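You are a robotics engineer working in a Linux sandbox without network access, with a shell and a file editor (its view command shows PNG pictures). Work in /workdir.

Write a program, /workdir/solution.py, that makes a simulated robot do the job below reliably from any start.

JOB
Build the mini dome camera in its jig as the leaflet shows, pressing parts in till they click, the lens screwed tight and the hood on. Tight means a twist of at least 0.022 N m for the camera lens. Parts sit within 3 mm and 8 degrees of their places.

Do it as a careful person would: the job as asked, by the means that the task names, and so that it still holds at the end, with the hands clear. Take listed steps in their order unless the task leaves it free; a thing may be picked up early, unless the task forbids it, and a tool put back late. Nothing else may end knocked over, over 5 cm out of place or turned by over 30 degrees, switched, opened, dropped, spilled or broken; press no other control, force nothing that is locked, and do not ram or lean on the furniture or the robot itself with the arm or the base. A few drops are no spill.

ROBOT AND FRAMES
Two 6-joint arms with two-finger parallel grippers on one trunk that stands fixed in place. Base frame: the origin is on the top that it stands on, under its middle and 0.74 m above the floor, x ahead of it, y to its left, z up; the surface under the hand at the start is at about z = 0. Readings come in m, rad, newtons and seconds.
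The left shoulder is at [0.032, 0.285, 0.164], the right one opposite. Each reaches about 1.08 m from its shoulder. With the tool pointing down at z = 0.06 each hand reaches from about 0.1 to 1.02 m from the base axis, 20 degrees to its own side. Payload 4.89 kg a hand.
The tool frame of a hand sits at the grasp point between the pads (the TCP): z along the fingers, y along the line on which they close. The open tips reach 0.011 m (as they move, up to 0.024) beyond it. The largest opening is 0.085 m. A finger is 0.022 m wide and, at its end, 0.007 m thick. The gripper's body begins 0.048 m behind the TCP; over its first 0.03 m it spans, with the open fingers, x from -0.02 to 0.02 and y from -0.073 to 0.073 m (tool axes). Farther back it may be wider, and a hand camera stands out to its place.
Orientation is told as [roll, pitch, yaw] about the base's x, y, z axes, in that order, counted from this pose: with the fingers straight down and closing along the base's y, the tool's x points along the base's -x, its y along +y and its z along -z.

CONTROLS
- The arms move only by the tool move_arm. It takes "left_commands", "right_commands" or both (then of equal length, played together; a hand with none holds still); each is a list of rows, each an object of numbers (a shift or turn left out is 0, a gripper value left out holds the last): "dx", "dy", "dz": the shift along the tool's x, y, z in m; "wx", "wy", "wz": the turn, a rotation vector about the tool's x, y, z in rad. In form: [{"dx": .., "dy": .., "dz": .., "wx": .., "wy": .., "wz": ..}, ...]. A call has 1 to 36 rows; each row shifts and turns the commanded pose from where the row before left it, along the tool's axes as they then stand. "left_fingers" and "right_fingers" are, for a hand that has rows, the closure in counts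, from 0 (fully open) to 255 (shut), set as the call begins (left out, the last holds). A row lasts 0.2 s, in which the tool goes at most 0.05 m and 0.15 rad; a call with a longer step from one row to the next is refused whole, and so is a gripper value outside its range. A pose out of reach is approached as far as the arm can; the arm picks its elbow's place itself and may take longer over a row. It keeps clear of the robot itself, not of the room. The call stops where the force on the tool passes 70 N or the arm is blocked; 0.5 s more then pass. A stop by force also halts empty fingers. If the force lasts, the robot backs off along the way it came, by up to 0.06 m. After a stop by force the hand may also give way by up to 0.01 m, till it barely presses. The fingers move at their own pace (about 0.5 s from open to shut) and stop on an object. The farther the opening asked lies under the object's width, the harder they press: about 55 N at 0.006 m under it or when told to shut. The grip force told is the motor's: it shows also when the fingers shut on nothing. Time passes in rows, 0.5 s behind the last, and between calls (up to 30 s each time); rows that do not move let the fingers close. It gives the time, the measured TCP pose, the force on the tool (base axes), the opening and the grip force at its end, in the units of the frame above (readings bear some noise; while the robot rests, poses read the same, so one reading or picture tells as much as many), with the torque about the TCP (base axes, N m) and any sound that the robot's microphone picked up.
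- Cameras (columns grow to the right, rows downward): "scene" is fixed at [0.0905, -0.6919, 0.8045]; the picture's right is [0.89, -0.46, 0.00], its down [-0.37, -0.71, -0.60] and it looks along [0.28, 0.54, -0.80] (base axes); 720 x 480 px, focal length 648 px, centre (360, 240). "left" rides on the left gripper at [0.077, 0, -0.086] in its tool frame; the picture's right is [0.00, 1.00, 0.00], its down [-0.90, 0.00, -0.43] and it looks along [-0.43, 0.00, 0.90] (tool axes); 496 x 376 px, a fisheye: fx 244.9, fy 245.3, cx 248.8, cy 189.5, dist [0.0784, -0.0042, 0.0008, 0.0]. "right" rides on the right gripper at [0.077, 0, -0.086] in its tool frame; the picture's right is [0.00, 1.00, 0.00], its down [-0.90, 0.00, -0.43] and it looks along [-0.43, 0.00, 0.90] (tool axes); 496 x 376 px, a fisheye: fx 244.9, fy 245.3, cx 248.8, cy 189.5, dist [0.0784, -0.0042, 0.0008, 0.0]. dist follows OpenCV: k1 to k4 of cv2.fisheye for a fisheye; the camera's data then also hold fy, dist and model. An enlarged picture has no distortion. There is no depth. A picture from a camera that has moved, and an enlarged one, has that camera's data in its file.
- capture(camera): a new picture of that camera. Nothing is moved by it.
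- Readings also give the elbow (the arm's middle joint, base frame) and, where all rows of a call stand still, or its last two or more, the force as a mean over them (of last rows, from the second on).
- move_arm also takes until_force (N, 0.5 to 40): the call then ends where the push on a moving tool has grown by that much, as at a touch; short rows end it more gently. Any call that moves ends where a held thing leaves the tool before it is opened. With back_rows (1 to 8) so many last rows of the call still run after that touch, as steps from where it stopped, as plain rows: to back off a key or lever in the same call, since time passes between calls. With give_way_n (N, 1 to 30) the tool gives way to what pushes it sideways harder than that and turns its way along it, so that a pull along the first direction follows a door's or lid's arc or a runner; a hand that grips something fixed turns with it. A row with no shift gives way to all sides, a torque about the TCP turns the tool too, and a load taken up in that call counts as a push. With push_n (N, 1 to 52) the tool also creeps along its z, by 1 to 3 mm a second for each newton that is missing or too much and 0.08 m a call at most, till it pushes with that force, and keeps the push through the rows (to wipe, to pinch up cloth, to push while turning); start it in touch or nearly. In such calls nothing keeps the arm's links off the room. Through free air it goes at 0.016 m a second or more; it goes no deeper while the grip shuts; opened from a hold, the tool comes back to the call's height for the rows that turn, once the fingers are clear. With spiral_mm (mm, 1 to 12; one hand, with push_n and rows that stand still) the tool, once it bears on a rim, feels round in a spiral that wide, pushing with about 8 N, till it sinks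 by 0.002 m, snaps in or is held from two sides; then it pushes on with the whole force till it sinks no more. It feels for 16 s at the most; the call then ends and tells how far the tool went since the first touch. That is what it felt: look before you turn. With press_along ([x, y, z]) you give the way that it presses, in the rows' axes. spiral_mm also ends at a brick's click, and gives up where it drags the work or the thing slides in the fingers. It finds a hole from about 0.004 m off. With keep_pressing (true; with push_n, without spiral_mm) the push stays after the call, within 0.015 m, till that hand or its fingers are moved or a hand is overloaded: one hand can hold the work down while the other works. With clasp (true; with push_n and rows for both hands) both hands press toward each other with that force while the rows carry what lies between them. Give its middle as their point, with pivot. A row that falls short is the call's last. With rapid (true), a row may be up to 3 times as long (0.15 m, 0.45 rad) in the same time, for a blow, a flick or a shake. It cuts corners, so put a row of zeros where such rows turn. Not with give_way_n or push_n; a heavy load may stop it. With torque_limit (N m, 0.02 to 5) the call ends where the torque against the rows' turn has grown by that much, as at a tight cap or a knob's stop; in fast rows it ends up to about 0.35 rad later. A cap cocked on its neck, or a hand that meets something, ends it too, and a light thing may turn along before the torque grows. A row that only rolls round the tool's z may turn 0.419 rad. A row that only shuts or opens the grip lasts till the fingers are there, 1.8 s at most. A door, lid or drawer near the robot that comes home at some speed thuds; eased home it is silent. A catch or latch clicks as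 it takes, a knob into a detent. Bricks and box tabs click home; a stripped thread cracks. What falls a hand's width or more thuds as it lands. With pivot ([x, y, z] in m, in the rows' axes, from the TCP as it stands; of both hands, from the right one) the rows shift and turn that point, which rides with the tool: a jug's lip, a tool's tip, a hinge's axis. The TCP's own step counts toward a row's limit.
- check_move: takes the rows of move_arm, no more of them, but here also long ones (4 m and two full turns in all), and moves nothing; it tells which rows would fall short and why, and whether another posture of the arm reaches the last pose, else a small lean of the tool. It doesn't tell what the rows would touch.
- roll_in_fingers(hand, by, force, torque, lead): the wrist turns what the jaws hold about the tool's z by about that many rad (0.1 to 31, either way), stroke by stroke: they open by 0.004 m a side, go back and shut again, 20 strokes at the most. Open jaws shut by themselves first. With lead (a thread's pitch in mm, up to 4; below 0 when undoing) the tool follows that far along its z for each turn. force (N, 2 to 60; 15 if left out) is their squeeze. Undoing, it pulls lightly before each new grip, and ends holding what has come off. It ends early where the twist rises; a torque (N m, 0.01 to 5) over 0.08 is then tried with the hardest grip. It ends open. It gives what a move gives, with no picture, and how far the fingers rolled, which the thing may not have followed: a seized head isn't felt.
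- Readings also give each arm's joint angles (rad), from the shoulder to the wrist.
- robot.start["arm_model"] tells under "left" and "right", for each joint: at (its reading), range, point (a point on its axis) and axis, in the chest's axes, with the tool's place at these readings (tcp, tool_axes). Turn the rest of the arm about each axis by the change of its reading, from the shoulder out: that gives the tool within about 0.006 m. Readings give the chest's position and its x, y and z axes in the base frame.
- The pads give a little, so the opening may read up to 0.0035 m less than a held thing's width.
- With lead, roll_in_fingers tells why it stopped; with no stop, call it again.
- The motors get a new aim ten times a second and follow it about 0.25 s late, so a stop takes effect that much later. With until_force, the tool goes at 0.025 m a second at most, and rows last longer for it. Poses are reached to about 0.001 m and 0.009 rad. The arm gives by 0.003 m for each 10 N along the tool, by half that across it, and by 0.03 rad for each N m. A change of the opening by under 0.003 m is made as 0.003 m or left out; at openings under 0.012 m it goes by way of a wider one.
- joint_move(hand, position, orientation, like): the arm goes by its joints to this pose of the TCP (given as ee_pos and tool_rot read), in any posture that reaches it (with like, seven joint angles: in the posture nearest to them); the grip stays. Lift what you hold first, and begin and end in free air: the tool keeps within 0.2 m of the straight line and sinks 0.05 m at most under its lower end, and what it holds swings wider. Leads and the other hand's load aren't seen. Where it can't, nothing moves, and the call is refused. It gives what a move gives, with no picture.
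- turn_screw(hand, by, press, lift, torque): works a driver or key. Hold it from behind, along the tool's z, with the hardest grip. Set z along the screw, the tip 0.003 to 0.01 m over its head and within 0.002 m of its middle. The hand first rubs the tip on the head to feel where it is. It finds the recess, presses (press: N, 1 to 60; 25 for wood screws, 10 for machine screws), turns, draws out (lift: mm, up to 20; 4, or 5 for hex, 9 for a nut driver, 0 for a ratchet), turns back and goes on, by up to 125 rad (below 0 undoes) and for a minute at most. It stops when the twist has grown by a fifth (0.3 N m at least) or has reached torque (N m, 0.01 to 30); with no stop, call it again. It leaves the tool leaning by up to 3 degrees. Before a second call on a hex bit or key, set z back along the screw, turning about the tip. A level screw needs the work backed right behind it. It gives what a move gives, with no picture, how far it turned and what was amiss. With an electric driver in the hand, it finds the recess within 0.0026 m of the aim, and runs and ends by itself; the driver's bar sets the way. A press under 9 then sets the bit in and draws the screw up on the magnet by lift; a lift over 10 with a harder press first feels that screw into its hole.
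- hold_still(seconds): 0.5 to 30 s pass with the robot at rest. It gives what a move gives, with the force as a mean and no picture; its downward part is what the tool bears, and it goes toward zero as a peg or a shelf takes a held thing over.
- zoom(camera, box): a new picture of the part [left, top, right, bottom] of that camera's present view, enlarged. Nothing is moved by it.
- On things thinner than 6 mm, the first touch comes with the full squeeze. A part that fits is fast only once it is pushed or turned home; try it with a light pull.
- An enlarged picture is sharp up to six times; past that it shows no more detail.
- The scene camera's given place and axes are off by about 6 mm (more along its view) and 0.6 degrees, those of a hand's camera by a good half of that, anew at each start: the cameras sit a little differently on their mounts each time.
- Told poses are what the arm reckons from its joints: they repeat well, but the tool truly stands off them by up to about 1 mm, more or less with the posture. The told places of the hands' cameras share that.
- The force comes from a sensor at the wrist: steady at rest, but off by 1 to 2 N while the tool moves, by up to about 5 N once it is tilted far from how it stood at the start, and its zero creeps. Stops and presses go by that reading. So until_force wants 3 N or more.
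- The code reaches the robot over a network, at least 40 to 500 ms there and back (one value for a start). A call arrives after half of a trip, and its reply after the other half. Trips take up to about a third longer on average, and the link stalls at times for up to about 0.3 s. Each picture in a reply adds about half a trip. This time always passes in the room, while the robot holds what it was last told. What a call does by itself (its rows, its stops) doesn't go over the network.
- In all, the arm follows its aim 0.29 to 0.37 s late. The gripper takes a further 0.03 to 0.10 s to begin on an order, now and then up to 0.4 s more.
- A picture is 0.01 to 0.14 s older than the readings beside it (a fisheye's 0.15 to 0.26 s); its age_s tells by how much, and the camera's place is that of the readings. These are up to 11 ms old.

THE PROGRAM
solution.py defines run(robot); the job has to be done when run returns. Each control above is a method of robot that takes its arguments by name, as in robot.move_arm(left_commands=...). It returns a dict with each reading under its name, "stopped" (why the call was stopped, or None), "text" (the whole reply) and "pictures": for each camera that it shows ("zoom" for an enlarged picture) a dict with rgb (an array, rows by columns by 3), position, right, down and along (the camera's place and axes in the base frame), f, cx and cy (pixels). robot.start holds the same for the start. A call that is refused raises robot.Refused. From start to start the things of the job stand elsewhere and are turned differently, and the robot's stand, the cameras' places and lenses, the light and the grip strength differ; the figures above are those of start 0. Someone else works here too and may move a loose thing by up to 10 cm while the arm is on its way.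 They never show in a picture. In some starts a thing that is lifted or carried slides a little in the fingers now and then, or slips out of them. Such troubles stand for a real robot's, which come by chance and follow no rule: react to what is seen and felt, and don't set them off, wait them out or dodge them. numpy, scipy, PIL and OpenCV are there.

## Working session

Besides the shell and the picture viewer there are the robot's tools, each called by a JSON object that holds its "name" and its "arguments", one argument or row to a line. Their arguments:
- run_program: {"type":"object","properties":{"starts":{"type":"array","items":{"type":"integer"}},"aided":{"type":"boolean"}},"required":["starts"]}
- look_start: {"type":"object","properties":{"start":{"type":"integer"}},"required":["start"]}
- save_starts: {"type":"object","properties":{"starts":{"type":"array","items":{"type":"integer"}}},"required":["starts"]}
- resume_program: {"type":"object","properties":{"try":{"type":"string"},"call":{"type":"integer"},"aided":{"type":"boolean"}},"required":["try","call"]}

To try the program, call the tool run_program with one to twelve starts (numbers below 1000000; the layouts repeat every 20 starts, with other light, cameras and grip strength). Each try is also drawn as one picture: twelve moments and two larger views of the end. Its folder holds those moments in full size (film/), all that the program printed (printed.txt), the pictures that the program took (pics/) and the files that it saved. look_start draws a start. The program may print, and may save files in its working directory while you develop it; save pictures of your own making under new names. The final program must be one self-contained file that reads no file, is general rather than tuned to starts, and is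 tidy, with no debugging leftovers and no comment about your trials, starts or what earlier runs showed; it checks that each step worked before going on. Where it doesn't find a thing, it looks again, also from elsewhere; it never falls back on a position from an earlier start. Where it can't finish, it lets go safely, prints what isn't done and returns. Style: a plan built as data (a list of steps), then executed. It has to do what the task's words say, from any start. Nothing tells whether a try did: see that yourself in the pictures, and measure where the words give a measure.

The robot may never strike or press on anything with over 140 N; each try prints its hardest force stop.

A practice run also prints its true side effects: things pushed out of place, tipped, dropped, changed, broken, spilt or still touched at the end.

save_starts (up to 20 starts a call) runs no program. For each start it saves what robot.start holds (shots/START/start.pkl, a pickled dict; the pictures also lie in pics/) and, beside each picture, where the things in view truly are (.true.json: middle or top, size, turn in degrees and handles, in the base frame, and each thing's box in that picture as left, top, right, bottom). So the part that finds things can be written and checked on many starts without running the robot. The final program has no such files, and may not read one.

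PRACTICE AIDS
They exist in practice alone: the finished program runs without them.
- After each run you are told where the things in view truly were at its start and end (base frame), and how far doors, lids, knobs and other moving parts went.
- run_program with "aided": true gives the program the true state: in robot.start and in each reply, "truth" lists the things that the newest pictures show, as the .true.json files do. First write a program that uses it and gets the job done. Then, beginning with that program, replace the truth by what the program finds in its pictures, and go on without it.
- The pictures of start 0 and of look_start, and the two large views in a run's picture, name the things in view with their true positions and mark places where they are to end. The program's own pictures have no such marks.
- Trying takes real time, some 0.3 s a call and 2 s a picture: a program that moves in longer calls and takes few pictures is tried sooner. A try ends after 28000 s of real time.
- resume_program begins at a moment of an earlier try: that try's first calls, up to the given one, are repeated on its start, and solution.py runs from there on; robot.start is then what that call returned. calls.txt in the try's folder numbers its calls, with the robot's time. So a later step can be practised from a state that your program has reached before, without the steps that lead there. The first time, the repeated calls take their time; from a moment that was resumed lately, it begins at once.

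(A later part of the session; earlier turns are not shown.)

View /workdir/runs/048_start718/film.png

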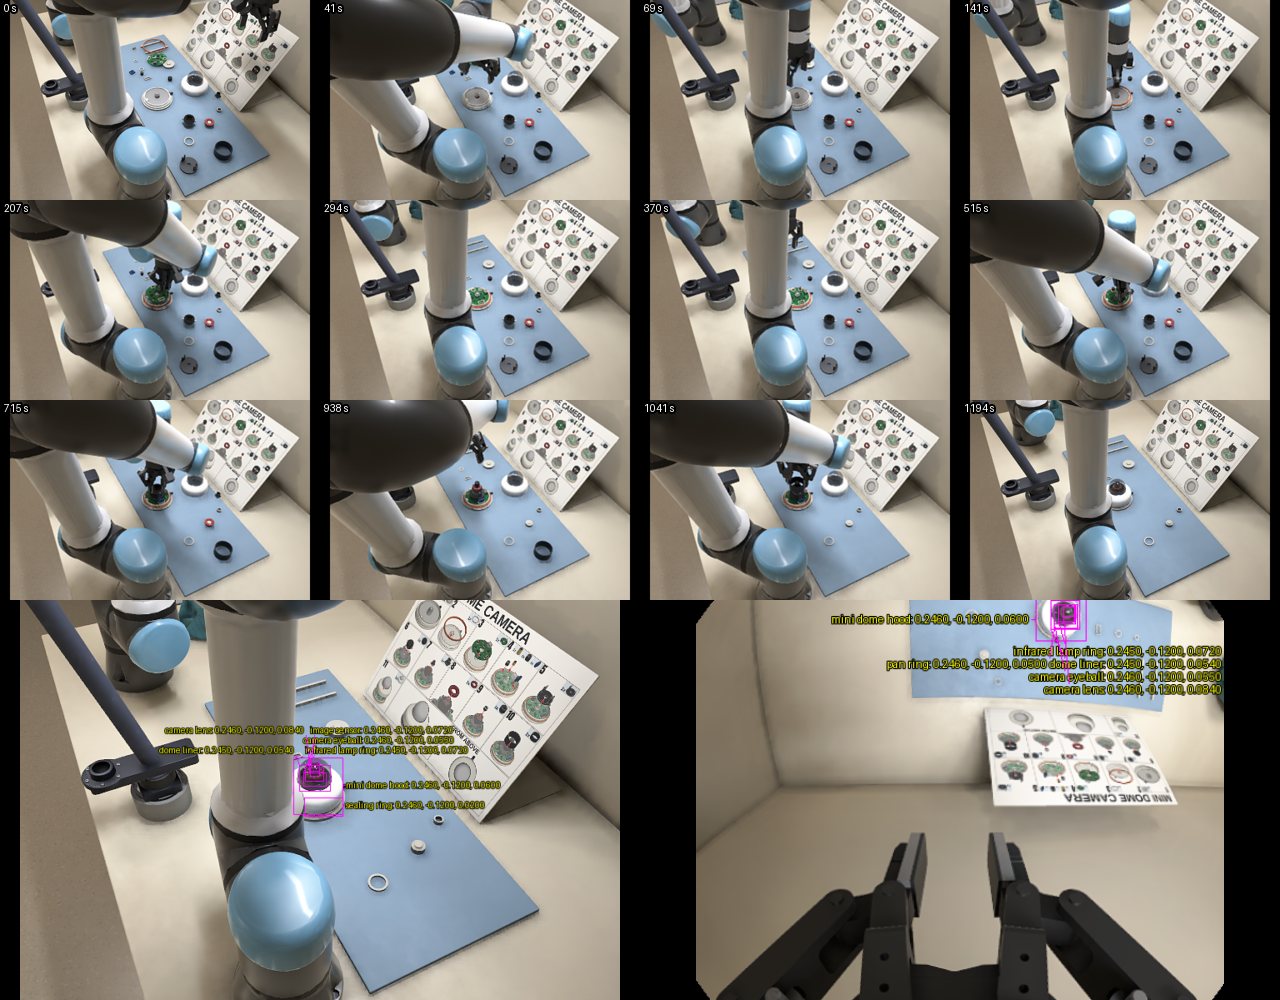

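```bash
cd /workdir; sed -n 1630,1921p solution.py
```

```text
            self.locate(part)
            stances = route(self.bench, part, end, self.arms)
        if not stances:
            self.make_room(part)
            raise Setback(f"no grip on the {part.name} is free")
        return self.pick_up(part, stances)


# ---------------------------------------------------------------- building the camera

ATTEMPTS = 8          # at each step
TIGHT = 0.022         # the twist on the lens, in N m


@dataclass(frozen=True)
class Step:
    """How a part goes in. Heights are in mm above its seat."""
    part: Part
    then: tuple           # the Builder's methods that check it and make it fast
    clear: float          # above this height it can touch nothing
    mouth: float          # here it enters what guides it
    inside: float = 2.3   # below this height it has surely done so
    drop: float = 0.0     # it is let go here, as the fingers can't follow it farther
    push: float = 0.0     # the force, in N, with which it is pushed home in the grip
    play: float = 0.1     # how far it may be turned in its seat, in rad
    clicks: bool = True
    thumb: tuple = ()     # the height, and the opening, at which fingertips can press on it


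class Gauge:
    """Tells the twist on a thread from the wrist's noisy readings, against those of easy turning."""

    def __init__(self, idle):
        self.easy, self.readings = list(idle), list(idle)

    def twists(self, count):
        return np.array(self.readings[-count:]) - np.mean(self.easy[-30:])

    @property
    def resists(self):
        return self.twists(2).max() > 0.6 * TIGHT

    @property
    def tight(self):
        """Whether the twist has been high enough for a while and rises steeply, or for a long while."""
        return self.twists(8 if self.twists(2).mean() > 2 * TIGHT else 16).mean() > TIGHT

    def note(self, reading):
        if not self.resists:
            self.easy.append(reading)
        self.readings.append(reading)


class Builder(Hands):
    """Fits parts to the base."""

    def __init__(self, robot):
        super().__init__(robot)
        self.fitter = None      # the arm that set the last part in
        self.clicks_due = 0     # clicks, less pops, that are heard if all that is fitted holds

    @property
    def clicked(self):
        return self.readings["clicks"] >= self.clicks_due

    def check_base(self, arm):
        """Looks where exactly the base stands, as seen from this hand in this posture."""
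        bench = self.bench
        mark = CIRCUIT_BOARD if CIRCUIT_BOARD in bench.fitted and arm.part is not HOOD else BASE
        view = arm.look(bench.middle(mark), mark.shape.radius + 5 * MM)
        held = [(arm.part.shape, arm.tool @ arm.hold)] if arm.part else []
        others = bench.bodies(without=[mark]) + held
        fits = [refine(mark.shape, bench.places[mark] @ spin(yaw), [view], UNMOVED, 2.5 * MM, others)
                for yaw in ([0] if mark is BASE else [0, -0.06, 0.06, -0.12, 0.12])]
        place, _ = best([(fits[0][0], 1.06 * fits[0][1]), *fits[1:]])
        change = place @ inverse(bench.places[mark])
        for part in bench.fitted:
            bench.places[part] = change @ bench.places[part]

    def press(self, arm, most, lowest, till_click=True):
        """Presses down ever harder, till it clicks or the force or the height is at its limit; then eases off."""
        for _ in range(16):
            if (till_click and self.clicked) or arm.load[2] > most - 1.5 or arm.tool[2, 3] < lowest:
                break
            arm.bear(min(most, arm.load[2] + 6))
        for _ in range(4):
            if arm.load[2] > 4 or np.linalg.norm(arm.load[:2]) > 3:
                arm.bear(1)

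    def insert(self, step):
        """Finds the part and sets it into its seat, unless it has slipped squarely into it."""
        part, bench = step.part, self.bench
        slipped = part in bench.lifted and part not in bench.places
        self.locate(part)
        place = bench.places[part]
        seats = [seat for seat in bench.seat(part) @ np.array(part.spins(36))
                 if slipped and part.sits_in(seat, place) and abs(turn_between(seat, place)[2]) < step.play]
        bench.places[part] = seats[0] if seats else self.set_in(step)
        bench.fitted.append(part)
        for arm in self.arms:
            arm.blocked.clear()

    def set_in(self, step):
        """Fetches the part, lowers it into its seat and lets go; gives its pose there."""
        part, bench = step.part, self.bench
        lift = pose((step.drop + 1.1) * MM * Z) if step.drop else np.eye(4)
        stance = self.fetch(part, bench.seat(part) @ lift)
        arm, seat = stance.arm, inverse(bench.places[BASE]) @ stance.place @ inverse(lift)

        def tool_at(height):
            return shifted(bench.places[BASE] @ seat, height * MM * Z) @ inverse(arm.hold)

        def height():
            return (arm.tool @ arm.hold - bench.places[BASE] @ seat)[2, 3] / MM

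        def inside(margin=0.0):
            return height() < step.inside + margin or (step.clicks and self.clicked)

        self.fitter, self.clicks_due = arm, self.readings["clicks"] + step.clicks
        if step.push > 5:
            arm.set_opening(arm.grip.width - FIRM)
        self.travel(arm, tool_at(step.clear + 12))
        for _ in range(3):
            self.check_hold(arm)
            self.check_base(arm)
            arm.move(tool_at(step.clear + 10))
            if arm.feel_to(tool_at(step.mouth + 2), 4):
                arm.settle(tool_at(step.mouth + 2))
                arm.feel_to(tool_at(step.drop or -2), 4)
            self.check_grip(arm)
            if step.push and not inside():
                arm.feel_round()
            if inside(0.6):
                break
            arm.move(shifted(arm.tool, (step.clear + 12 - height()) * MM * Z), stride=0.008)
        else:
            raise Setback(f"the {part.name} doesn't go into its seat")
        if step.push:
            self.press(arm, step.push, tool_at(-3)[2, 3], step.clicks)
        self.withdraw(arm, arm.grip.openings[1])
        return bench.places[BASE] @ seat

    def inspect(self, step):
        """Looks whether the part lies in its seat; if not, it counts as loose again."""
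        part, bench = step.part, self.bench
        seat, others = bench.places[part], bench.bodies(without=[part])
        views = self.views_of(bench.middle(part), max(0.03, part.shape.radius + 0.012), self.fitter)
        seated = refine(part.shape, seat, views, (MM, MM, MM, 0.015, 0.015, 0.1), 2 * MM, others)
        guesses = [pose(seat[:3, 3], rotation) for rotation in [seat[:3, :3], *leaning_turns(seat[:3, :3], (0.1, 0.3))]]
        offsets = lattice(8 * MM, MM, np.arange(0, step.mouth + 4, 2) * MM)
        astray, merit = match(part.shape, guesses, offsets, views, RESTING, others)
        place, merit = best([seated, (astray, merit - 0.06)])
        if merit < GLIMPSED or not part.sits_in(seat, place):
            bench.fitted.remove(part)
            bench.places[part] = place
            raise Setback(f"the {part.name} doesn't lie in its seat")

    def over_axis(self, arm, point, opening, yaws):
        """The upright tool pose, at the easiest of some yaws, that has the fingertips at a point."""
        tools = [tool_down(point + tip_length(opening) * Z, yaw) for yaw in yaws]
        return min(tools, key=lambda tool: strain(arm, tool))

    def click(self, step):
        """Presses the part home till it clicks, or else has twice borne the whole force and shows in its seat."""
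        for _ in range(2):
            if not self.clicked:
                pressed = self.thumb(step)
                if not self.clicked:
                    self.inspect(step)
                    if not pressed:
                        raise Setback(f"the fingertips didn't get onto the {step.part.name}")
        if not self.clicked:
            print(f"The {step.part.name} is pressed fully into its seat, but no click was heard.")

    def thumb(self, step):
        """Presses on the part with the fingertips; tells whether they met it at the height that is due."""
        arm, (height, opening) = self.fitter, MM * np.array(step.thumb)
        yaws = turn_between(np.eye(4), self.bench.places[BASE])[2] + np.pi / 4 * np.array([-3, -1, 1, 3])
        tool = self.over_axis(arm, apply(self.bench.places[step.part], height * Z), opening, yaws)
        self.lead(arm)
        self.travel(arm, shifted(tool, 45 * MM * Z), opening)
        if arm.feel_to(shifted(tool, 5 * MM * Z)):
            arm.settle(shifted(tool, 5 * MM * Z))
            arm.feel_to(shifted(tool, -2 * MM * Z), 4)
        met = distance(arm.tool, tool) < 3 * MM
        if met:
            self.press(arm, 52, tool[2, 3] - 4 * MM)
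        arm.play([{"dz": -0.018}] * 3)
        return met

    def stroke(self, arm, gauge, push):
        """Turns what the fingers hold bit by bit, more slowly once it resists, till it is tight or the stroke ends."""
        turned = 0.0
        arm.bear(push)
        while turned < 1.35 and not gauge.tight:
            roll = 0.035 if gauge.resists else 0.138
            arm.bear(push, roll)
            gauge.note(arm.twist)
            turned += roll

    def screw(self, step):
        """Turns the lens in with a light grip, bearing on it so that the base doesn't turn along."""
        arm, width = self.fitter, step.part.pinches[0].width * MM
        neck = apply(self.bench.places[step.part], 5.3 * MM * Z)
        level = self.over_axis(arm, neck, width, np.arange(-1.5, 1.6, 0.25))
        start, loose = level @ spin(-0.7), width + 8 * MM
        self.travel(arm, shifted(start, 20 * MM * Z), loose)
        self.check_base(arm)
        start[:2, 3] = self.bench.places[step.part][:2, 3]
        arm.feel_to(shifted(start, 3 * MM * Z))
        gauge = Gauge(arm.twists_at_rest(20))
        for number in range(24):
            arm.settle(shifted(start, 2 * MM * Z))
            arm.feel_to(start)
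            arm.set_opening(width - 2.5 * MM)
            if not arm.gripping:
                break
            self.stroke(arm, gauge, push=7 if number else 0)
            if gauge.tight:
                break
            arm.set_opening(loose)
            start[:2, 3] = arm.tool[:2, 3]
            arm.move(shifted(arm.tool, 3 * MM * Z), shifted(start, 3 * MM * Z))
        self.withdraw(arm, loose)
        if not gauge.tight:
            raise Setback(f"the {step.part.name} doesn't get tight")
        print(f"The {step.part.name} is tight, at a twist of {gauge.twists(4).mean():.3f} N m.")

    def square_up(self, _):
        """Sets the base straight in its jig, by closing the fingers loosely round its gland."""
        arm, board = self.fitter, self.bench.board
        yaws = turn_between(np.eye(4), board)[2] + np.array([0, np.pi])
        gland = self.bench.places[BASE][:3, 3] + board[:3, :3] @ [69 * MM, 0, 1.8 * MM]
        tool = self.over_axis(arm, gland, 10 * MM, yaws)
        self.travel(arm, shifted(tool, 20 * MM * Z), 32 * MM)
        arm.feel_to(tool)
        if distance(arm.tool, tool) < 2 * MM:
            for opening in (22, 16, 10):
                arm.set_opening(opening * MM)
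        self.withdraw(arm, 32 * MM)

    def carry_out(self, step):
        self.free_hands()
        if BASE not in self.bench.places:
            self.set_up()
        if step.part not in self.bench.fitted:
            self.insert(step)
        for action in step.then:
            getattr(self, action)(step)

    def clear_away(self):
        self.free_hands()
        for arm in self.arms:
            self.park(arm)


PLAN = [
    Step(RING, ("inspect",), clear=8.5, mouth=8.5, inside=12, drop=8.5, clicks=False),
    Step(CIRCUIT_BOARD, ("inspect", "click"), clear=17, mouth=12, push=6, thumb=(1.9, 22)),
    Step(MICROPHONE, ("click",), clear=5, mouth=4, push=18, thumb=(14.1, 0)),
    Step(SPEAKER, ("click",), clear=5, mouth=4, push=18, thumb=(13.2, 0)),
    Step(POWER_MODULE, ("click",), clear=6, mouth=5, push=18, thumb=(17.1, 0)),
    Step(PAN_RING, ("click",), clear=8, mouth=5, inside=3, push=18, thumb=(6, 0)),
    Step(EYEBALL, ("click",), clear=20, mouth=8.2, inside=5, push=18, thumb=(28.8, 0)),
    Step(SENSOR, ("click",), clear=7, mouth=6, inside=4, push=18, thumb=(16.9, 0)),
    Step(LAMP, ("inspect", "click"), clear=11, mouth=11, inside=9, drop=1.8, push=4, play=0.27, clicks=False,
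         thumb=(10.9, 0)),
    Step(LENS, ("inspect", "screw", "click"), clear=5, mouth=5, inside=3.2, drop=2.3, clicks=False, thumb=(15.6, 0)),
    Step(LINER, ("inspect", "click"), clear=50, mouth=25, inside=20, push=8, clicks=False, thumb=(50.3, 0)),
    Step(HOOD, ("click", "square_up"), clear=69, mouth=6, push=32, thumb=(37, 64)),
]


def persist(action, robot):
    """Begins an action again after each setback; tells whether it came to its end."""
    for _ in range(ATTEMPTS):
        try:
            action()
            return True
        except (Setback, robot.Refused, np.linalg.LinAlgError) as setback:
            print(f"Setback: {setback}.")
    return False


def run(robot):
    builder = Builder(robot)
    for number, step in enumerate(PLAN):
        if not persist(lambda: builder.carry_out(step), robot):
            print("Not done:", ", ".join(later.part.name for later in PLAN[number:]))
            break
        print(f"The {step.part.name} is in.")
    persist(builder.clear_away, robot)
```

```bash
cd /workdir; sed -n 1,8p runs/048_start718/calls.txt | cut -c1-400; echo; cat dev/lensturn.py; echo; cat dev/lg.py; cat dev/pv.py; cat dev/build.py
```

```text
1 3.8 s move_arm
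2 6.7 s move_arm
3 6.9 s zoom
4 7.2 s zoom
5 10.2 s move_arm
6 10.5 s zoom
7 10.8 s zoom
8 14.6 s move_arm

from tools import *
import re
for d in sorted(sum([glob.glob(f'/workdir/runs/{a}*') for a in sys.argv[1:]],[])):
    run=d.split('/')[-1]; L=open(d+'/log.txt').read()
    if '\nSCREW' not in L: continue
    n0=int(re.findall(r'#(\d+)',L[L.index('\nSCREW'):])[0]); V=load_views(run)
    a=[e for n,e in V.items() if n>=n0]
    if len(a)<2: continue
    y=lambda e,k:e['truth'][k]['yaw']
    rel=lambda e:y(e,'camera lens')-y(e,'image sensor')
    print(run,'turned',1080-((rel(a[-1])-rel(a[0])+180)%360-180),[(k.split()[-1],round((y(a[-1],k)-y(a[0],k)+180)%360-180)) for k in('image sensor','camera eyeball','pan ring','mini dome base')],'tilt',a[-1]['truth']['camera eyeball'].get('tilt'),a[-1]['truth']['camera lens'].get('tilt'),{k:v for k,v in a[-1]['truth']['camera lens'].items() if k not in('name','centre','size','yaw','tilt')})

import sys,glob,re
run=glob.glob(f'/workdir/runs/{sys.argv[1]}*')[0]; L=open(run+'/log.txt').read().splitlines()
lo,hi=(int(sys.argv[2]),int(sys.argv[3])) if len(sys.argv)>3 else (0,10**9); full=len(sys.argv)>4; n=0
for l in L:
    m=re.match(r'  #(\d+)',l)
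    if m: n=int(m[1])
    if lo<=n<=hi and (full or not m or (("heard" in l or "stopped" in l) and "touch" not in l) or 'push_n' in l):
        l=re.sub(r"(\|\| )?stops so far[^|]*","",l); l=re.sub(r'stopped in row (\d+) \(\w+ hand\)',r'stop\1',l).replace(', ',',').replace(' move','').replace('-0.0,','0,').replace('0.0,','0,').replace('-0.0]','0]').replace('0.0]','0]')
        print((l.strip() if m else f'{n}:'+l.strip())[:200])
# pv.py size run:call,call ... -> /tmp/o.png (pictures of a final-build run, by call number)
import sys,glob,cv2,numpy as np
S=int(sys.argv[1]); rows=[]
for a in sys.argv[2:]:
    r,cs=a.split(':'); run=glob.glob(f'/workdir/runs/*{r}*')[0]
    zs=[int(l.split()[0]) for l in open(run+'/calls.txt') if l.split()[3]=='zoom']
    fs=sorted(glob.glob(run+'/pics/*zoom*.png'))
    row=[]
    for c in cs.split(','):
        im=cv2.resize(cv2.imread(fs[zs.index(int(c))]),(S,S),interpolation=cv2.INTER_AREA)[::-1,::-1].copy()
        cv2.putText(im,r[-3:]+' '+c,(3,14),0,.5,(0,255,255),1); row.append(im)
    rows.append(np.hstack(row))
w=max(r.shape[1] for r in rows)
cv2.imwrite('/tmp/o.png',np.vstack([np.pad(r,((0,0),(0,w-r.shape[1]),(0,0))) for r in rows]))
import sys,glob
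src=''.join(open(f).read() for f in sorted(glob.glob('/workdir/dev/[a-h]_*.py')))
for t in sys.argv[1:]: src+='\n\n'+open('/workdir/dev/'+t).read()
open('/workdir/solution.py','w').write(src); compile(src,'s','exec'); print(len(src.splitlines()),'lines')
```

```bash
cd /workdir; awk '{printf "%s:%s:%s ", $1,$2,substr($4,1,1)}' runs/048_start718/calls.txt | tr ' ' '\n' | sed -n 380,527p | tr '\n' ' '; echo; sed -n 683,866p solution.py
```

```text
380:906.8:m 381:909.5:m 382:911.5:m 383:913.2:m 384:915.4:m 385:918.0:m 386:918.3:z 387:918.8:z 388:920.5:m 389:922.2:m 390:924.9:m 391:927.6:m 392:930.2:m 393:931.8:m 394:933.4:m 395:935.1:m 396:938.1:m 397:938.4:z 398:941.8:m 399:942.0:z 400:945.4:m 401:945.7:z 402:948.3:m 403:949.5:h 404:950.8:h 405:952.0:h 406:953.2:h 407:954.4:h 408:955.6:h 409:956.9:h 410:958.1:h 411:959.3:h 412:960.5:h 413:961.8:h 414:963.0:h 415:964.3:h 416:965.6:h 417:966.8:h 418:968.0:h 419:969.2:h 420:970.5:h 421:971.7:h 422:972.9:h 423:975.6:m 424:978.3:m 425:980.9:m 426:982.4:m 427:984.2:m 428:985.7:m 429:987.1:m 430:988.6:m 431:990.1:m 432:991.5:m 433:993.0:m 434:994.5:m 435:996.3:m 436:997.9:m 437:1002.4:m 438:1002.6:z 439:1005.9:m 440:1006.2:z 441:1010.3:m 442:1010.5:z 443:1015.8:m 444:1018.5:m 445:1021.1:m 446:1023.8:m 447:1025.9:m 448:1027.5:m 449:1029.8:m 450:1031.5:m 451:1035.2:m 452:1035.5:z 453:1036.0:z 454:1037.9:m 455:1041.0:m 456:1043.7:m 457:1046.3:m 458:1049.0:m 459:1051.7:m 460:1053.2:m 461:1054.6:m 462:1056.1:m 463:1057.8:m 464:1059.4:m 465:1061.9:m 466:1062.1:z 467:1065.5:m 468:1065.9:z 469:1070.0:m 470:1070.3:z 471:1073.7:m 472:1073.9:z 473:1079.2:m 474:1079.5:z 475:1084.8:m 476:1087.4:m 477:1089.5:m 478:1091.1:m 479:1093.3:m 480:1095.0:m 481:1096.4:m 482:1099.2:m 483:1099.4:z 484:1102.4:m 485:1102.6:z 486:1110.8:m 487:1111.0:z 488:1114.7:m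 489:1114.9:z 490:1120.2:m 491:1120.4:z 492:1125.6:m 493:1128.3:m 494:1130.2:m 495:1131.8:m 496:1134.1:m 497:1135.8:m 498:1138.7:m 499:1138.9:z 500:1139.5:z 501:1141.1:m 502:1146.0:m 503:1148.6:m 504:1151.4:m 505:1154.0:m 506:1155.6:m 507:1157.1:m 508:1158.6:m 509:1160.0:m 510:1161.5:m 511:1163.0:m 512:1164.5:m 513:1166.0:m 514:1167.4:m 515:1168.9:m 516:1170.4:m 517:1171.8:m 518:1173.5:m 519:1175.2:m 520:1178.2:m 521:1180.5:m 522:1182.1:m 523:1183.8:m 524:1185.4:m 525:1187.0:m 526:1188.7:m 527:1193.8:m 
class Arm:
    """One arm: its kinematics, its readings and its straight moves."""

    def __init__(self, robot, readings, side):
        self.robot, self.readings, self.side = robot, readings, side
        self.sign = 1 if side == "left" else -1
        model, real = readings["arm_model"][side], [0, 1, 3, 4, 5, 6]
        chest = pose(readings["chest position"], np.transpose(readings["chest axes"]))
        self.zero, self.limits = np.array(model["at"])[real], np.array(model["range"])[real]
        self.points = apply(chest, model["point"])[real]
        self.axes = unit(np.array(model["axis"])[real]) @ chest[:3, :3].T
        self.rest = chest @ pose(model["tcp"], Rotation.from_matrix(np.transpose(model["tool_axes"])).as_matrix())
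        self.lens = readings["pictures"][side]
        self.camera_on_tool = inverse(self.tool) @ camera_pose(self.lens)
        self.shoulders = self.points[0] * np.array([[1, 1, 0], [1, -1, 0]])
        self.mount, self.board_colour = np.eye(4), None
        self.blocked = []                          # tool poses that it didn't get to
        self.unloaded = np.zeros(3)                # what the wrist's force reads in free air
        self.part = self.grip = self.hold = None   # what the hand holds, how, and its pose in the tool's frame

    def reading(self, name):
        return np.array(self.readings[f"{self.side}_{name}"])

    @property
    def tool(self):
        lean = Rotation.from_euler("xyz", self.reading("tool_rot")).as_matrix()
        return pose(self.reading("ee_pos"), lean @ tool_down((0, 0, 0))[:3, :3])

    @property
    def opening(self):
        return float(self.reading("grip_width"))

    @property
    def gripping(self):
        return self.opening > 1.5 * MM and self.reading("gripper_force") > 5

    @property
    def load(self):
        return self.reading("contact_force") - self.unloaded

    @property
    def twist(self):
        return self.reading("ft_torque")[2]

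    @property
    def fingers(self):
        boxes = hand_boxes(self.opening)[:6] / MM
        solids = [block(*(high - low)[:2], low[2], high[2], "dark", (low + high)[:2] / 2) for low, high in boxes]
        return Shape(*solids), self.tool

    def forward(self, joints):
        """The tool's pose, and each joint's axis and a point on it."""
        chain, axes, points = np.eye(4), [], []
        for axis, point, rotation in zip(self.axes, self.points, turn((joints - self.zero)[:, None] * self.axes)):
            axes.append(chain[:3, :3] @ axis)
            points.append(apply(chain, point))
            chain = chain @ pose(point - rotation @ point, rotation)
        return chain @ self.rest, np.array(axes), np.array(points)

    def outward(self, tool):
        """The shift that brings the wrist far enough from the shoulders."""
        spans = apply(tool, WRIST) * [1, 1, 0] - self.shoulders
        return (unit(spans) * np.maximum(0, ELBOW_ROOM - np.linalg.norm(spans, axis=1))[:, None]).sum(0)

    def solve(self, goal, margin=0.12):
        """The joint angles that put the tool at the goal, or None where they would be near a limit."""
        joints = self.zero.copy()
        for weight in [0] * 3 + [1] * 14:
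            tool, axes, points = self.forward(joints)
            swing = Rotation.from_matrix(shortest_turn(tool[:3, 2], goal[:3, 2])).as_rotvec()
            miss = np.r_[goal[:3, 3] - tool[:3, 3], weight * swing]
            if weight and np.linalg.norm(miss) < 1e-3:
                roll = turn_between(tool, goal) @ axes[5]
                joints[5] = (joints[5] + roll + np.pi) % (2 * np.pi) - np.pi
                within = np.abs(joints - self.limits.mean(1)) < np.ptp(self.limits, axis=1) / 2 - margin
                return joints if within.all() else None
            slopes = np.vstack([np.cross(axes, tool[:3, 3] - points).T, axes.T])
            step = np.linalg.solve(slopes.T @ slopes + 1e-5 * np.eye(6), slopes.T @ miss)
            joints += step / max(1.0, np.abs(step).max() / 0.6)
        return None

    def way(self, goals, stride=0.035):
        """Poses that lead straight from goal to goal, rolling the way round that the wrist allows."""
        way, wrist = [self.tool], self.reading("joint angles")[-1]
        sense = np.sign(self.axes[5] @ self.rest[:3, 2])
        for goal in goals:
            here = way[-1]
            swing = Rotation.from_matrix(shortest_turn(here[:3, 2], goal[:3, 2])).as_rotvec()
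            roll = turn_between(pose(rotation=turn(swing) @ here[:3, :3]), goal) @ goal[:3, 2]
            joints = self.solve(goal, margin=0)
            if joints is not None:
                roll += 2 * np.pi * round((sense * (joints[5] - wrist) - roll) / (2 * np.pi))
                wrist = joints[5]
            count = int(np.ceil(max(distance(here, goal) / stride, np.hypot(np.linalg.norm(swing), roll) / 0.14)))
            way += [nudged(here, share * np.r_[goal[:3, 3] - here[:3, 3], swing]) @ spin(share * roll)
                    for share in np.linspace(0, 1, count + 1)[1:]]
        return way

    def call(self, control, **arguments):
        reply = getattr(self.robot, control)(**arguments)
        self.readings.update((name, value) for name, value in reply.items() if name.startswith(("left_", "right_")))
        for line in reply["text"].splitlines():
            if line.startswith("heard"):
                self.readings["clicks"] += line.count("snap") - line.count("pop")
        return reply

    def play(self, rows, opening=None, **options):
        if opening is not None:
            options[f"{self.side}_fingers"] = int(np.clip(round(255 * (1 - opening / WIDE_OPEN)), 0, 255))
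        for first in range(0, len(rows), 36):
            reply = self.call("move_arm", **{f"{self.side}_commands": rows[first:first + 36]}, **options)
            if reply["stopped"]:
                break
        return reply

    def follow(self, way, **options):
        """Goes along the poses; tells whether the tool got to the last."""
        steps = [inverse(before) @ after for before, after in zip(way, way[1:])]
        rows = [dict(zip(ROW, np.r_[step[:3, 3], turn_between(np.eye(4), step)].tolist())) for step in steps]
        reply = self.play(rows + [STILL] * 2, **options)
        return (not reply["stopped"] and distance(self.tool, way[-1]) < 8 * MM
                and np.linalg.norm(turn_between(self.tool, way[-1])) < 0.05)

    def move(self, *goals, stride=0.035, **options):
        return self.follow(self.way(goals, stride), **options)

    def feel_to(self, goal, force=6):
        """Goes gently toward the goal; tells whether it got there without meeting anything."""
        return self.move(goal, stride=0.004, until_force=force)

    def settle(self, goal):
        """Sways about a goal in free air, less and less, so that no joint sticks short of it."""
        aim = goal
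        for _ in range(3):
            sways = [shifted(aim, np.full(3, sway * MM)) for sway in (1.3, -1.1, 0.9, -0.7, 0.5, -0.3, 0)]
            self.move(*sways, until_force=8)
            miss = np.r_[goal[:3, 3] - self.tool[:3, 3], turn_between(self.tool, goal)]
            if np.linalg.norm(miss * [1, 1, 0.5, 0.04, 0.04, 0.04]) < 0.4 * MM:
                break
            aim = nudged(self.tool, 0.8 * miss)
        self.unloaded = self.reading("contact_force")

    def set_opening(self, opening):
        self.play([STILL] * 3, max(0.0, opening))

    def grip_lightly(self, width):
        """Closes the fingers on something of this width, bit by bit, till they press on it."""
        for bits in (1, 2, 3):
            self.set_opening(width - bits * LIGHT)
            if self.reading("gripper_force") > 10:
                break

    def bear(self, force, roll=0.0):
        """Makes the tool bear down with about this force and not sideways; it may roll clockwise meanwhile."""
        self.move(nudged(self.tool, np.r_[GIVE * (self.load - force * Z), -roll * Z]))

    def feel_round(self):
        """Feels in a spiral for a hole below."""
        self.play([STILL] * 5, push_n=10, spiral_mm=3, press_along=(-self.tool[2, :3]).tolist())

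    def twists_at_rest(self, count):
        return [self.call("hold_still", seconds=0.5)[f"{self.side}_ft_torque"][2] for _ in range(count)]

    def look(self, point, radius):
        """An enlarged picture of what lies within the radius of a point."""
        ray = apply(inverse(self.tool @ self.camera_on_tool @ self.mount), point)
        off_axis = angle_between(ray, Z)
        bent = off_axis * (1 + sum(k * off_axis ** (2 * n + 2) for n, k in enumerate(self.lens["dist"])))
        middle = np.array([self.lens["cx"], self.lens["cy"]]) + self.lens["f"] * bent * unit(ray[:2])
        size = np.array(self.lens["rgb"].shape[1::-1])
        half = int(np.clip(self.lens["f"] * radius / np.linalg.norm(ray), 42, size[1] / 2 - 1))
        middle = np.clip(middle, half, size - half).astype(int)
        reply = self.call("zoom", camera=self.side, box=np.r_[middle - half, middle + half].tolist())
        return View(reply["pictures"]["zoom"], self.mount, [self.fingers], self.board_colour)


# ---------------------------------------------------------------- finding things

RESTING = (3 * MM, 3 * MM, 3 * MM, 0.12, 0.12, 0.2)   # how far a fit may stray from its guess
LEVEL = (3 * MM, 3 * MM, 0.3 * MM, 0.002, 0.002, 0.1)
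UNMOVED = (1.5 * MM, 1.5 * MM, 0.1 * MM, 0.001, 0.001, 0.02)
GLIMPSED, FOUND, SURE = 0.35, 0.5, 0.68               # merits
BASE_YAWS = np.arange(-0.6, 0.61, 0.075)              # how far the base may be turned from a guess
MIDWAY = np.array([0.38, 0, 0])                       # where both arms reach well
```

```bash
cd /workdir; cat dev/tail_dev.py; echo ------; cat dev/tail_probe.py; echo -----; cat dev/ed.py; cat dev/resume.txt
```

```text
import pickle,json,os,time
ALL=[BASE,RING,CIRCUIT_BOARD,MICROPHONE,SPEAKER,POWER_MODULE,PAN_RING,EYEBALL,SENSOR,LAMP,LENS,LINER,HOOD]
NAME={BASE:'mini dome base',RING:'sealing ring',CIRCUIT_BOARD:'round circuit board',MICROPHONE:'microphone',SPEAKER:'speaker',POWER_MODULE:'power module',PAN_RING:'pan ring',EYEBALL:'camera eyeball',SENSOR:'image sensor',LAMP:'infrared lamp ring',LENS:'camera lens',LINER:'dome liner',HOOD:'mini dome hood'}
BY={p.name:p for p in ALL}; SH={id(p.shape):p for p in ALL}
LOG=open('log.txt','w',buffering=1); _print=print
SET=[]; LIMIT=[3000,9]
def print(*a):
    _print('>>',*a,file=LOG)
    if a[0].startswith('Setback'): SET.append(a)
def log(*a): _print(*a,file=LOG)
class Spy:
    n=0; truth={}
    def __init__(s,robot): s.r=robot; s.start=robot.start; s.Refused=robot.Refused
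    def __getattr__(s,name):
        def f(**k):
            Spy.n+=1; r=getattr(s.r,name)(**k)
            if r.get('clock',0)>s.start['clock']+LIMIT[0] or len(SET)>LIMIT[1]: raise KeyboardInterrupt
            for t in r.get('truth',[]): Spy.truth[t['name']]=t
            if name=='zoom':
                if 'heard' in r['text']: log('  zoom heard',[l for l in r['text'].splitlines() if 'heard' in l])
            else:
                side='left' if 'left_commands' in k or k.get('hand')=='left' else 'right' if 'right_commands' in k else Spy.side
                Spy.side=side
                o={a:(np.round(b,3).tolist() if not isinstance(b,(str,bool)) else b) for a,b in k.items() if 'commands' not in a}
                extra=[l for l in r['text'].splitlines() if not l.startswith(('left','right','chest','clock','truth','head'))]
                extra=' | '.join(extra).replace('the force on the tool changed by as much as was asked; the commanded pose now lies on the row\'s line, as far along as the tool got','touch').replace('; the commanded pose is now the measured one','')
                o=' '.join(f"{a.replace(side+'_','')}={b}" for a,b in o.items() if a not in('press_along','hand'))
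                log(f"  #{Spy.n} {r['clock']:.0f}s {name[:4]} {side[0]} {len(k.get(side+'_commands',[]))} {o} p{np.round(np.array(r[side+'_ee_pos'])*1000,1).tolist()} F{np.round(r[side+'_contact_force'],1).tolist()} Tz{r[side+'_ft_torque'][2]} w{r[side+'_grip_width']*1000:.1f} g{r[side+'_gripper_force']:.0f}",('|| '+extra) if extra else '')
            return r
        return f
def overlay(view,bodies,gamma=0.7):
    im=(255*(view.rgb/255.)**gamma).astype(np.uint8)
    for k,(s,p) in enumerate(bodies):
        try: pts,pix,nr=view.edges_of(s,p,120,[b for j,b in enumerate(bodies) if j!=k])
        except Exception: continue
        for q in pix: cv2.circle(im,tuple(int(round((a-0.5)*16)) for a in q),12,[(0,255,0),(255,0,255),(255,255,0),(0,255,255)][k%4],-1,cv2.LINE_AA,4)
    return im[::-1,::-1]
PENDING=[]; _look=Arm.look; os.makedirs('ov',exist_ok=True); H=[]; VIEWS=open('views.pkl','wb')
def flush():
    h=H[0]
    while PENDING:
        n,v,tools=PENDING.pop(0)
        bodies=[(a.part.shape,t@a.hold) for a,t in zip(h.arms,tools) if a.part][:1]+[(p.shape,pl) for p,pl in h.bench.places.items() if v.sees(pl[:3,3],-100)]
        cv2.imwrite(f'ov/{n:04d}.jpg',overlay(v,bodies)[...,::-1],[1,90])
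def look(self,*a):
    v=_look(self,*a); h=H[0]; PENDING.append((Spy.n,v,[x.tool for x in h.arms])); log(f'  #{Spy.n} look {self.side}')
    pickle.dump(dict(n=Spy.n,side=self.side,told=v.told,mount=self.mount,f=v.focal,c=v.centre,png=cv2.imencode('.jpg',v.rgb,[1,97,cv2.IMWRITE_JPEG_SAMPLING_FACTOR,cv2.IMWRITE_JPEG_SAMPLING_FACTOR_444])[1],colour=self.board_colour,tool=self.tool,opening=self.opening,point=a[0],
        held=self.part and (self.part.name,self.hold),places={p.name:x for p,x in h.bench.places.items()},fitted=[p.name for p in h.bench.fitted],truth=dict(Spy.truth)),VIEWS); VIEWS.flush()
    return v
Arm.look=look
def off(a,b):
    return (np.round((b-a)[:3,3]*1000,1).tolist(),np.degrees(turn_between(a,b)).round(1).tolist())
def tr(p):
    t=Spy.truth.get(NAME[p]); return t and (np.round(np.array(t['centre'])*1000,1).tolist(),t.get('yaw'),t.get('tilt'))
STAGE=['']
def spy_on(name):
    f=globals()[name]
    def g(shape,first,*a,**k):
        STAGE.append(name)
        try: r=f(shape,first,*a,**k)
        finally: STAGE.pop()
        if STAGE[-1] in('take','check_hold','hand_over','inspect') and r[0] is not None:
            ref=first if name=='refine' else first[len(first)//2 if STAGE[-1]=='check_hold' else 0]; c=pose(shape.middle)
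            log(f'   {STAGE[-1]} {name} {SH[id(shape)].name}',*off(ref@c,r[0]@c),round(r[1],2))
        return r
    globals()[name]=g
spy_on('refine'); spy_on('match')
_fm=fit_mount
def fit_mount(*a):
    r=_fm(*a); log('   mount',*off(np.eye(4),r[0]),'base',*off(np.eye(4),r[1]),round(r[2],2)); return r
_fit=Bench.fit
def fit(self,part,*a):
    STAGE.append('fit')
    try: r=_fit(self,part,*a)
    finally: STAGE.pop()
    if STAGE[-1]=='identify': log('   fit',part.name,r[0] is not None and (np.round(apply(r[0],part.shape.middle)*1000,1).tolist(),r[0][:3,2].round(2).tolist()),round(r[1],2),'truth',tr(part))
    return r
Bench.fit=fit
def wrap(cls,name):
    f=getattr(cls,name)
    def g(self,*a,**k):
        if name not in('check_hold','check_base'): log(name.upper(),*[getattr(x,'part',x).name for x in a if isinstance(x,(Part,Step))],*[f'{x.arm.side} w{x.grip.width*1000:.0f} c{x.grip.cost:.1f} tilt{np.degrees(angle_between(x.tool[:3,2],-Z)):.0f}' for x in a if isinstance(x,Stance)])
        STAGE.append(name); b0=self.bench.places.get(BASE)
        try: return f(self,*a,**k)
        finally:
            STAGE.pop(); flush()
            if name=='check_base': log('   check_base',*off(b0,self.bench.places[BASE]))
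            if name=='set_up': log('   missing',[p.name for p in ALL if p not in self.bench.places])
    setattr(cls,name,g)
for n_ in('set_up','identify','search','take','check_hold','hand_over','set_down','check_base','insert','inspect','click','screw','square_up'): wrap(Builder,n_)
def save(h,tag):
    b=h.bench
    pickle.dump(dict(n=Spy.n,places={p.name:v for p,v in b.places.items()},fitted=[p.name for p in b.fitted],fix=(b.board,b.leaflet,b.stands),start=h.start0,readings={k:v for k,v in h.readings.items() if k!='pictures'},
      last={p.name:v for p,v in b.last_seen.items()},due=h.clicks_due,fitter=h.fitter and h.fitter.side,step=tag,
      arms=[(a.mount,a.board_colour,a.part and a.part.name,a.hold,a.grip and (a.grip.pinch.width,a.grip.tool)) for a in h.arms]),open(f'ck_{Spy.n}.pkl','wb')); log('CHECKPOINT',tag,Spy.n)
_carry=Builder.carry_out
def carry_out(self,step):
    if BASE in self.bench.places: save(self,step.part.name)
    _carry(self,step)
    if Spy.truth: log('   TRUE',step.part.name,tr(step.part),'base',tr(BASE))
Builder.carry_out=carry_out
_B=Builder
def Builder(robot):
    global PLAN
    spy=robot
    if robot.start['clock']>0:
        ck=pickle.load(open(open('/workdir/dev/resume.txt').read().strip(),'rb')); now=robot.start; spy.start=ck['start']; h=_B(spy); b=h.bench; Spy.n=ck['n']
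        h.readings.update(ck['readings']); h.readings.update({k:v for k,v in now.items() if k.startswith(('left_','right_'))})
        b.places={BY[k]:v for k,v in ck['places'].items()}; b.fitted=[BY[k] for k in ck['fitted']]; b.board,b.leaflet,b.stands=ck['fix']; b.last_seen={BY[k]:v for k,v in ck['last'].items()}
        b.lifted={BY[ck['step']]}; h.clicks_due=ck['due']; h.fitter=ck['fitter'] and h.arms[ck['fitter']=='right']; next(h.surveys)
        for a,(m,c,p,ho,g) in zip(h.arms,ck['arms']): a.mount,a.board_colour,a.part,a.hold,a.grip=m,c,p and BY[p],ho,g and Grip(Pinch((0,0,0),Y,g[0],2),g[1])
        del PLAN[:[s.part.name for s in PLAN].index(ck['step'])]
    else: h=_B(spy)
    h.start0=dict(spy.start); H.append(h); return h
_run=run
def run(robot):
    import traceback
    try: _run(Spy(robot))
    except KeyboardInterrupt: _print('WATCHDOG')
    except Exception: log(traceback.format_exc()); _print('CRASH')
    _print(*[l[3:].strip() for l in open('log.txt') if l.startswith('>>') and not l.endswith('is in.\n')],'fitted',len(H[0].bench.fitted)-1)
------
def _run(robot):
    h=Builder(robot); arm=h.arms[1]; b=h.bench
    def see():
        arm.look(b.middle(BASE),0.08); log('   TRUE',*[(p.name,tr(p)) for p in (HOOD,RING,BASE,LENS)])
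    tool=tool_down(np.array([.295,-.069,.0225+.041])+tip_length(.059)*Z)
    h.travel(arm,shifted(tool,.06*Z),.07); arm.feel_to(tool); arm.set_opening(.052); see()
    for k in range(3):
        arm.move(shifted(arm.tool,.002*Z)); see()
    arm.feel_to(shifted(tool,-.001*Z),4); h.withdraw(arm,.07); see()
-----
def sub(f,a,b,n=1):
    s=open(f).read(); assert s.count(a)>=1,(f,a); assert n!=1 or s.count(a)==1,(f,a); open(f,'w').write(s.replace(a,b))
def between(f,a,b,new):
    s=open(f).read(); i=s.index(a); j=s.index(b,i); open(f,'w').write(s[:i]+new+s[j:])
/workdir/runs/043_start605/ck_747.pkl
```

```bash
cd /workdir; python3 dev/pv.py 400 048_start718:386,387,397 048_start718:399,401,465
```

```text
Traceback (most recent call last):
  File "/workdir/dev/pv.py", line 10, in <module>
    im=cv2.resize(cv2.imread(fs[zs.index(int(c))]),(S,S),interpolation=cv2.INTER_AREA)[::-1,::-1].copy()
                                ~~~~~~~~^^^^^^^^
ValueError: 465 is not in list
```

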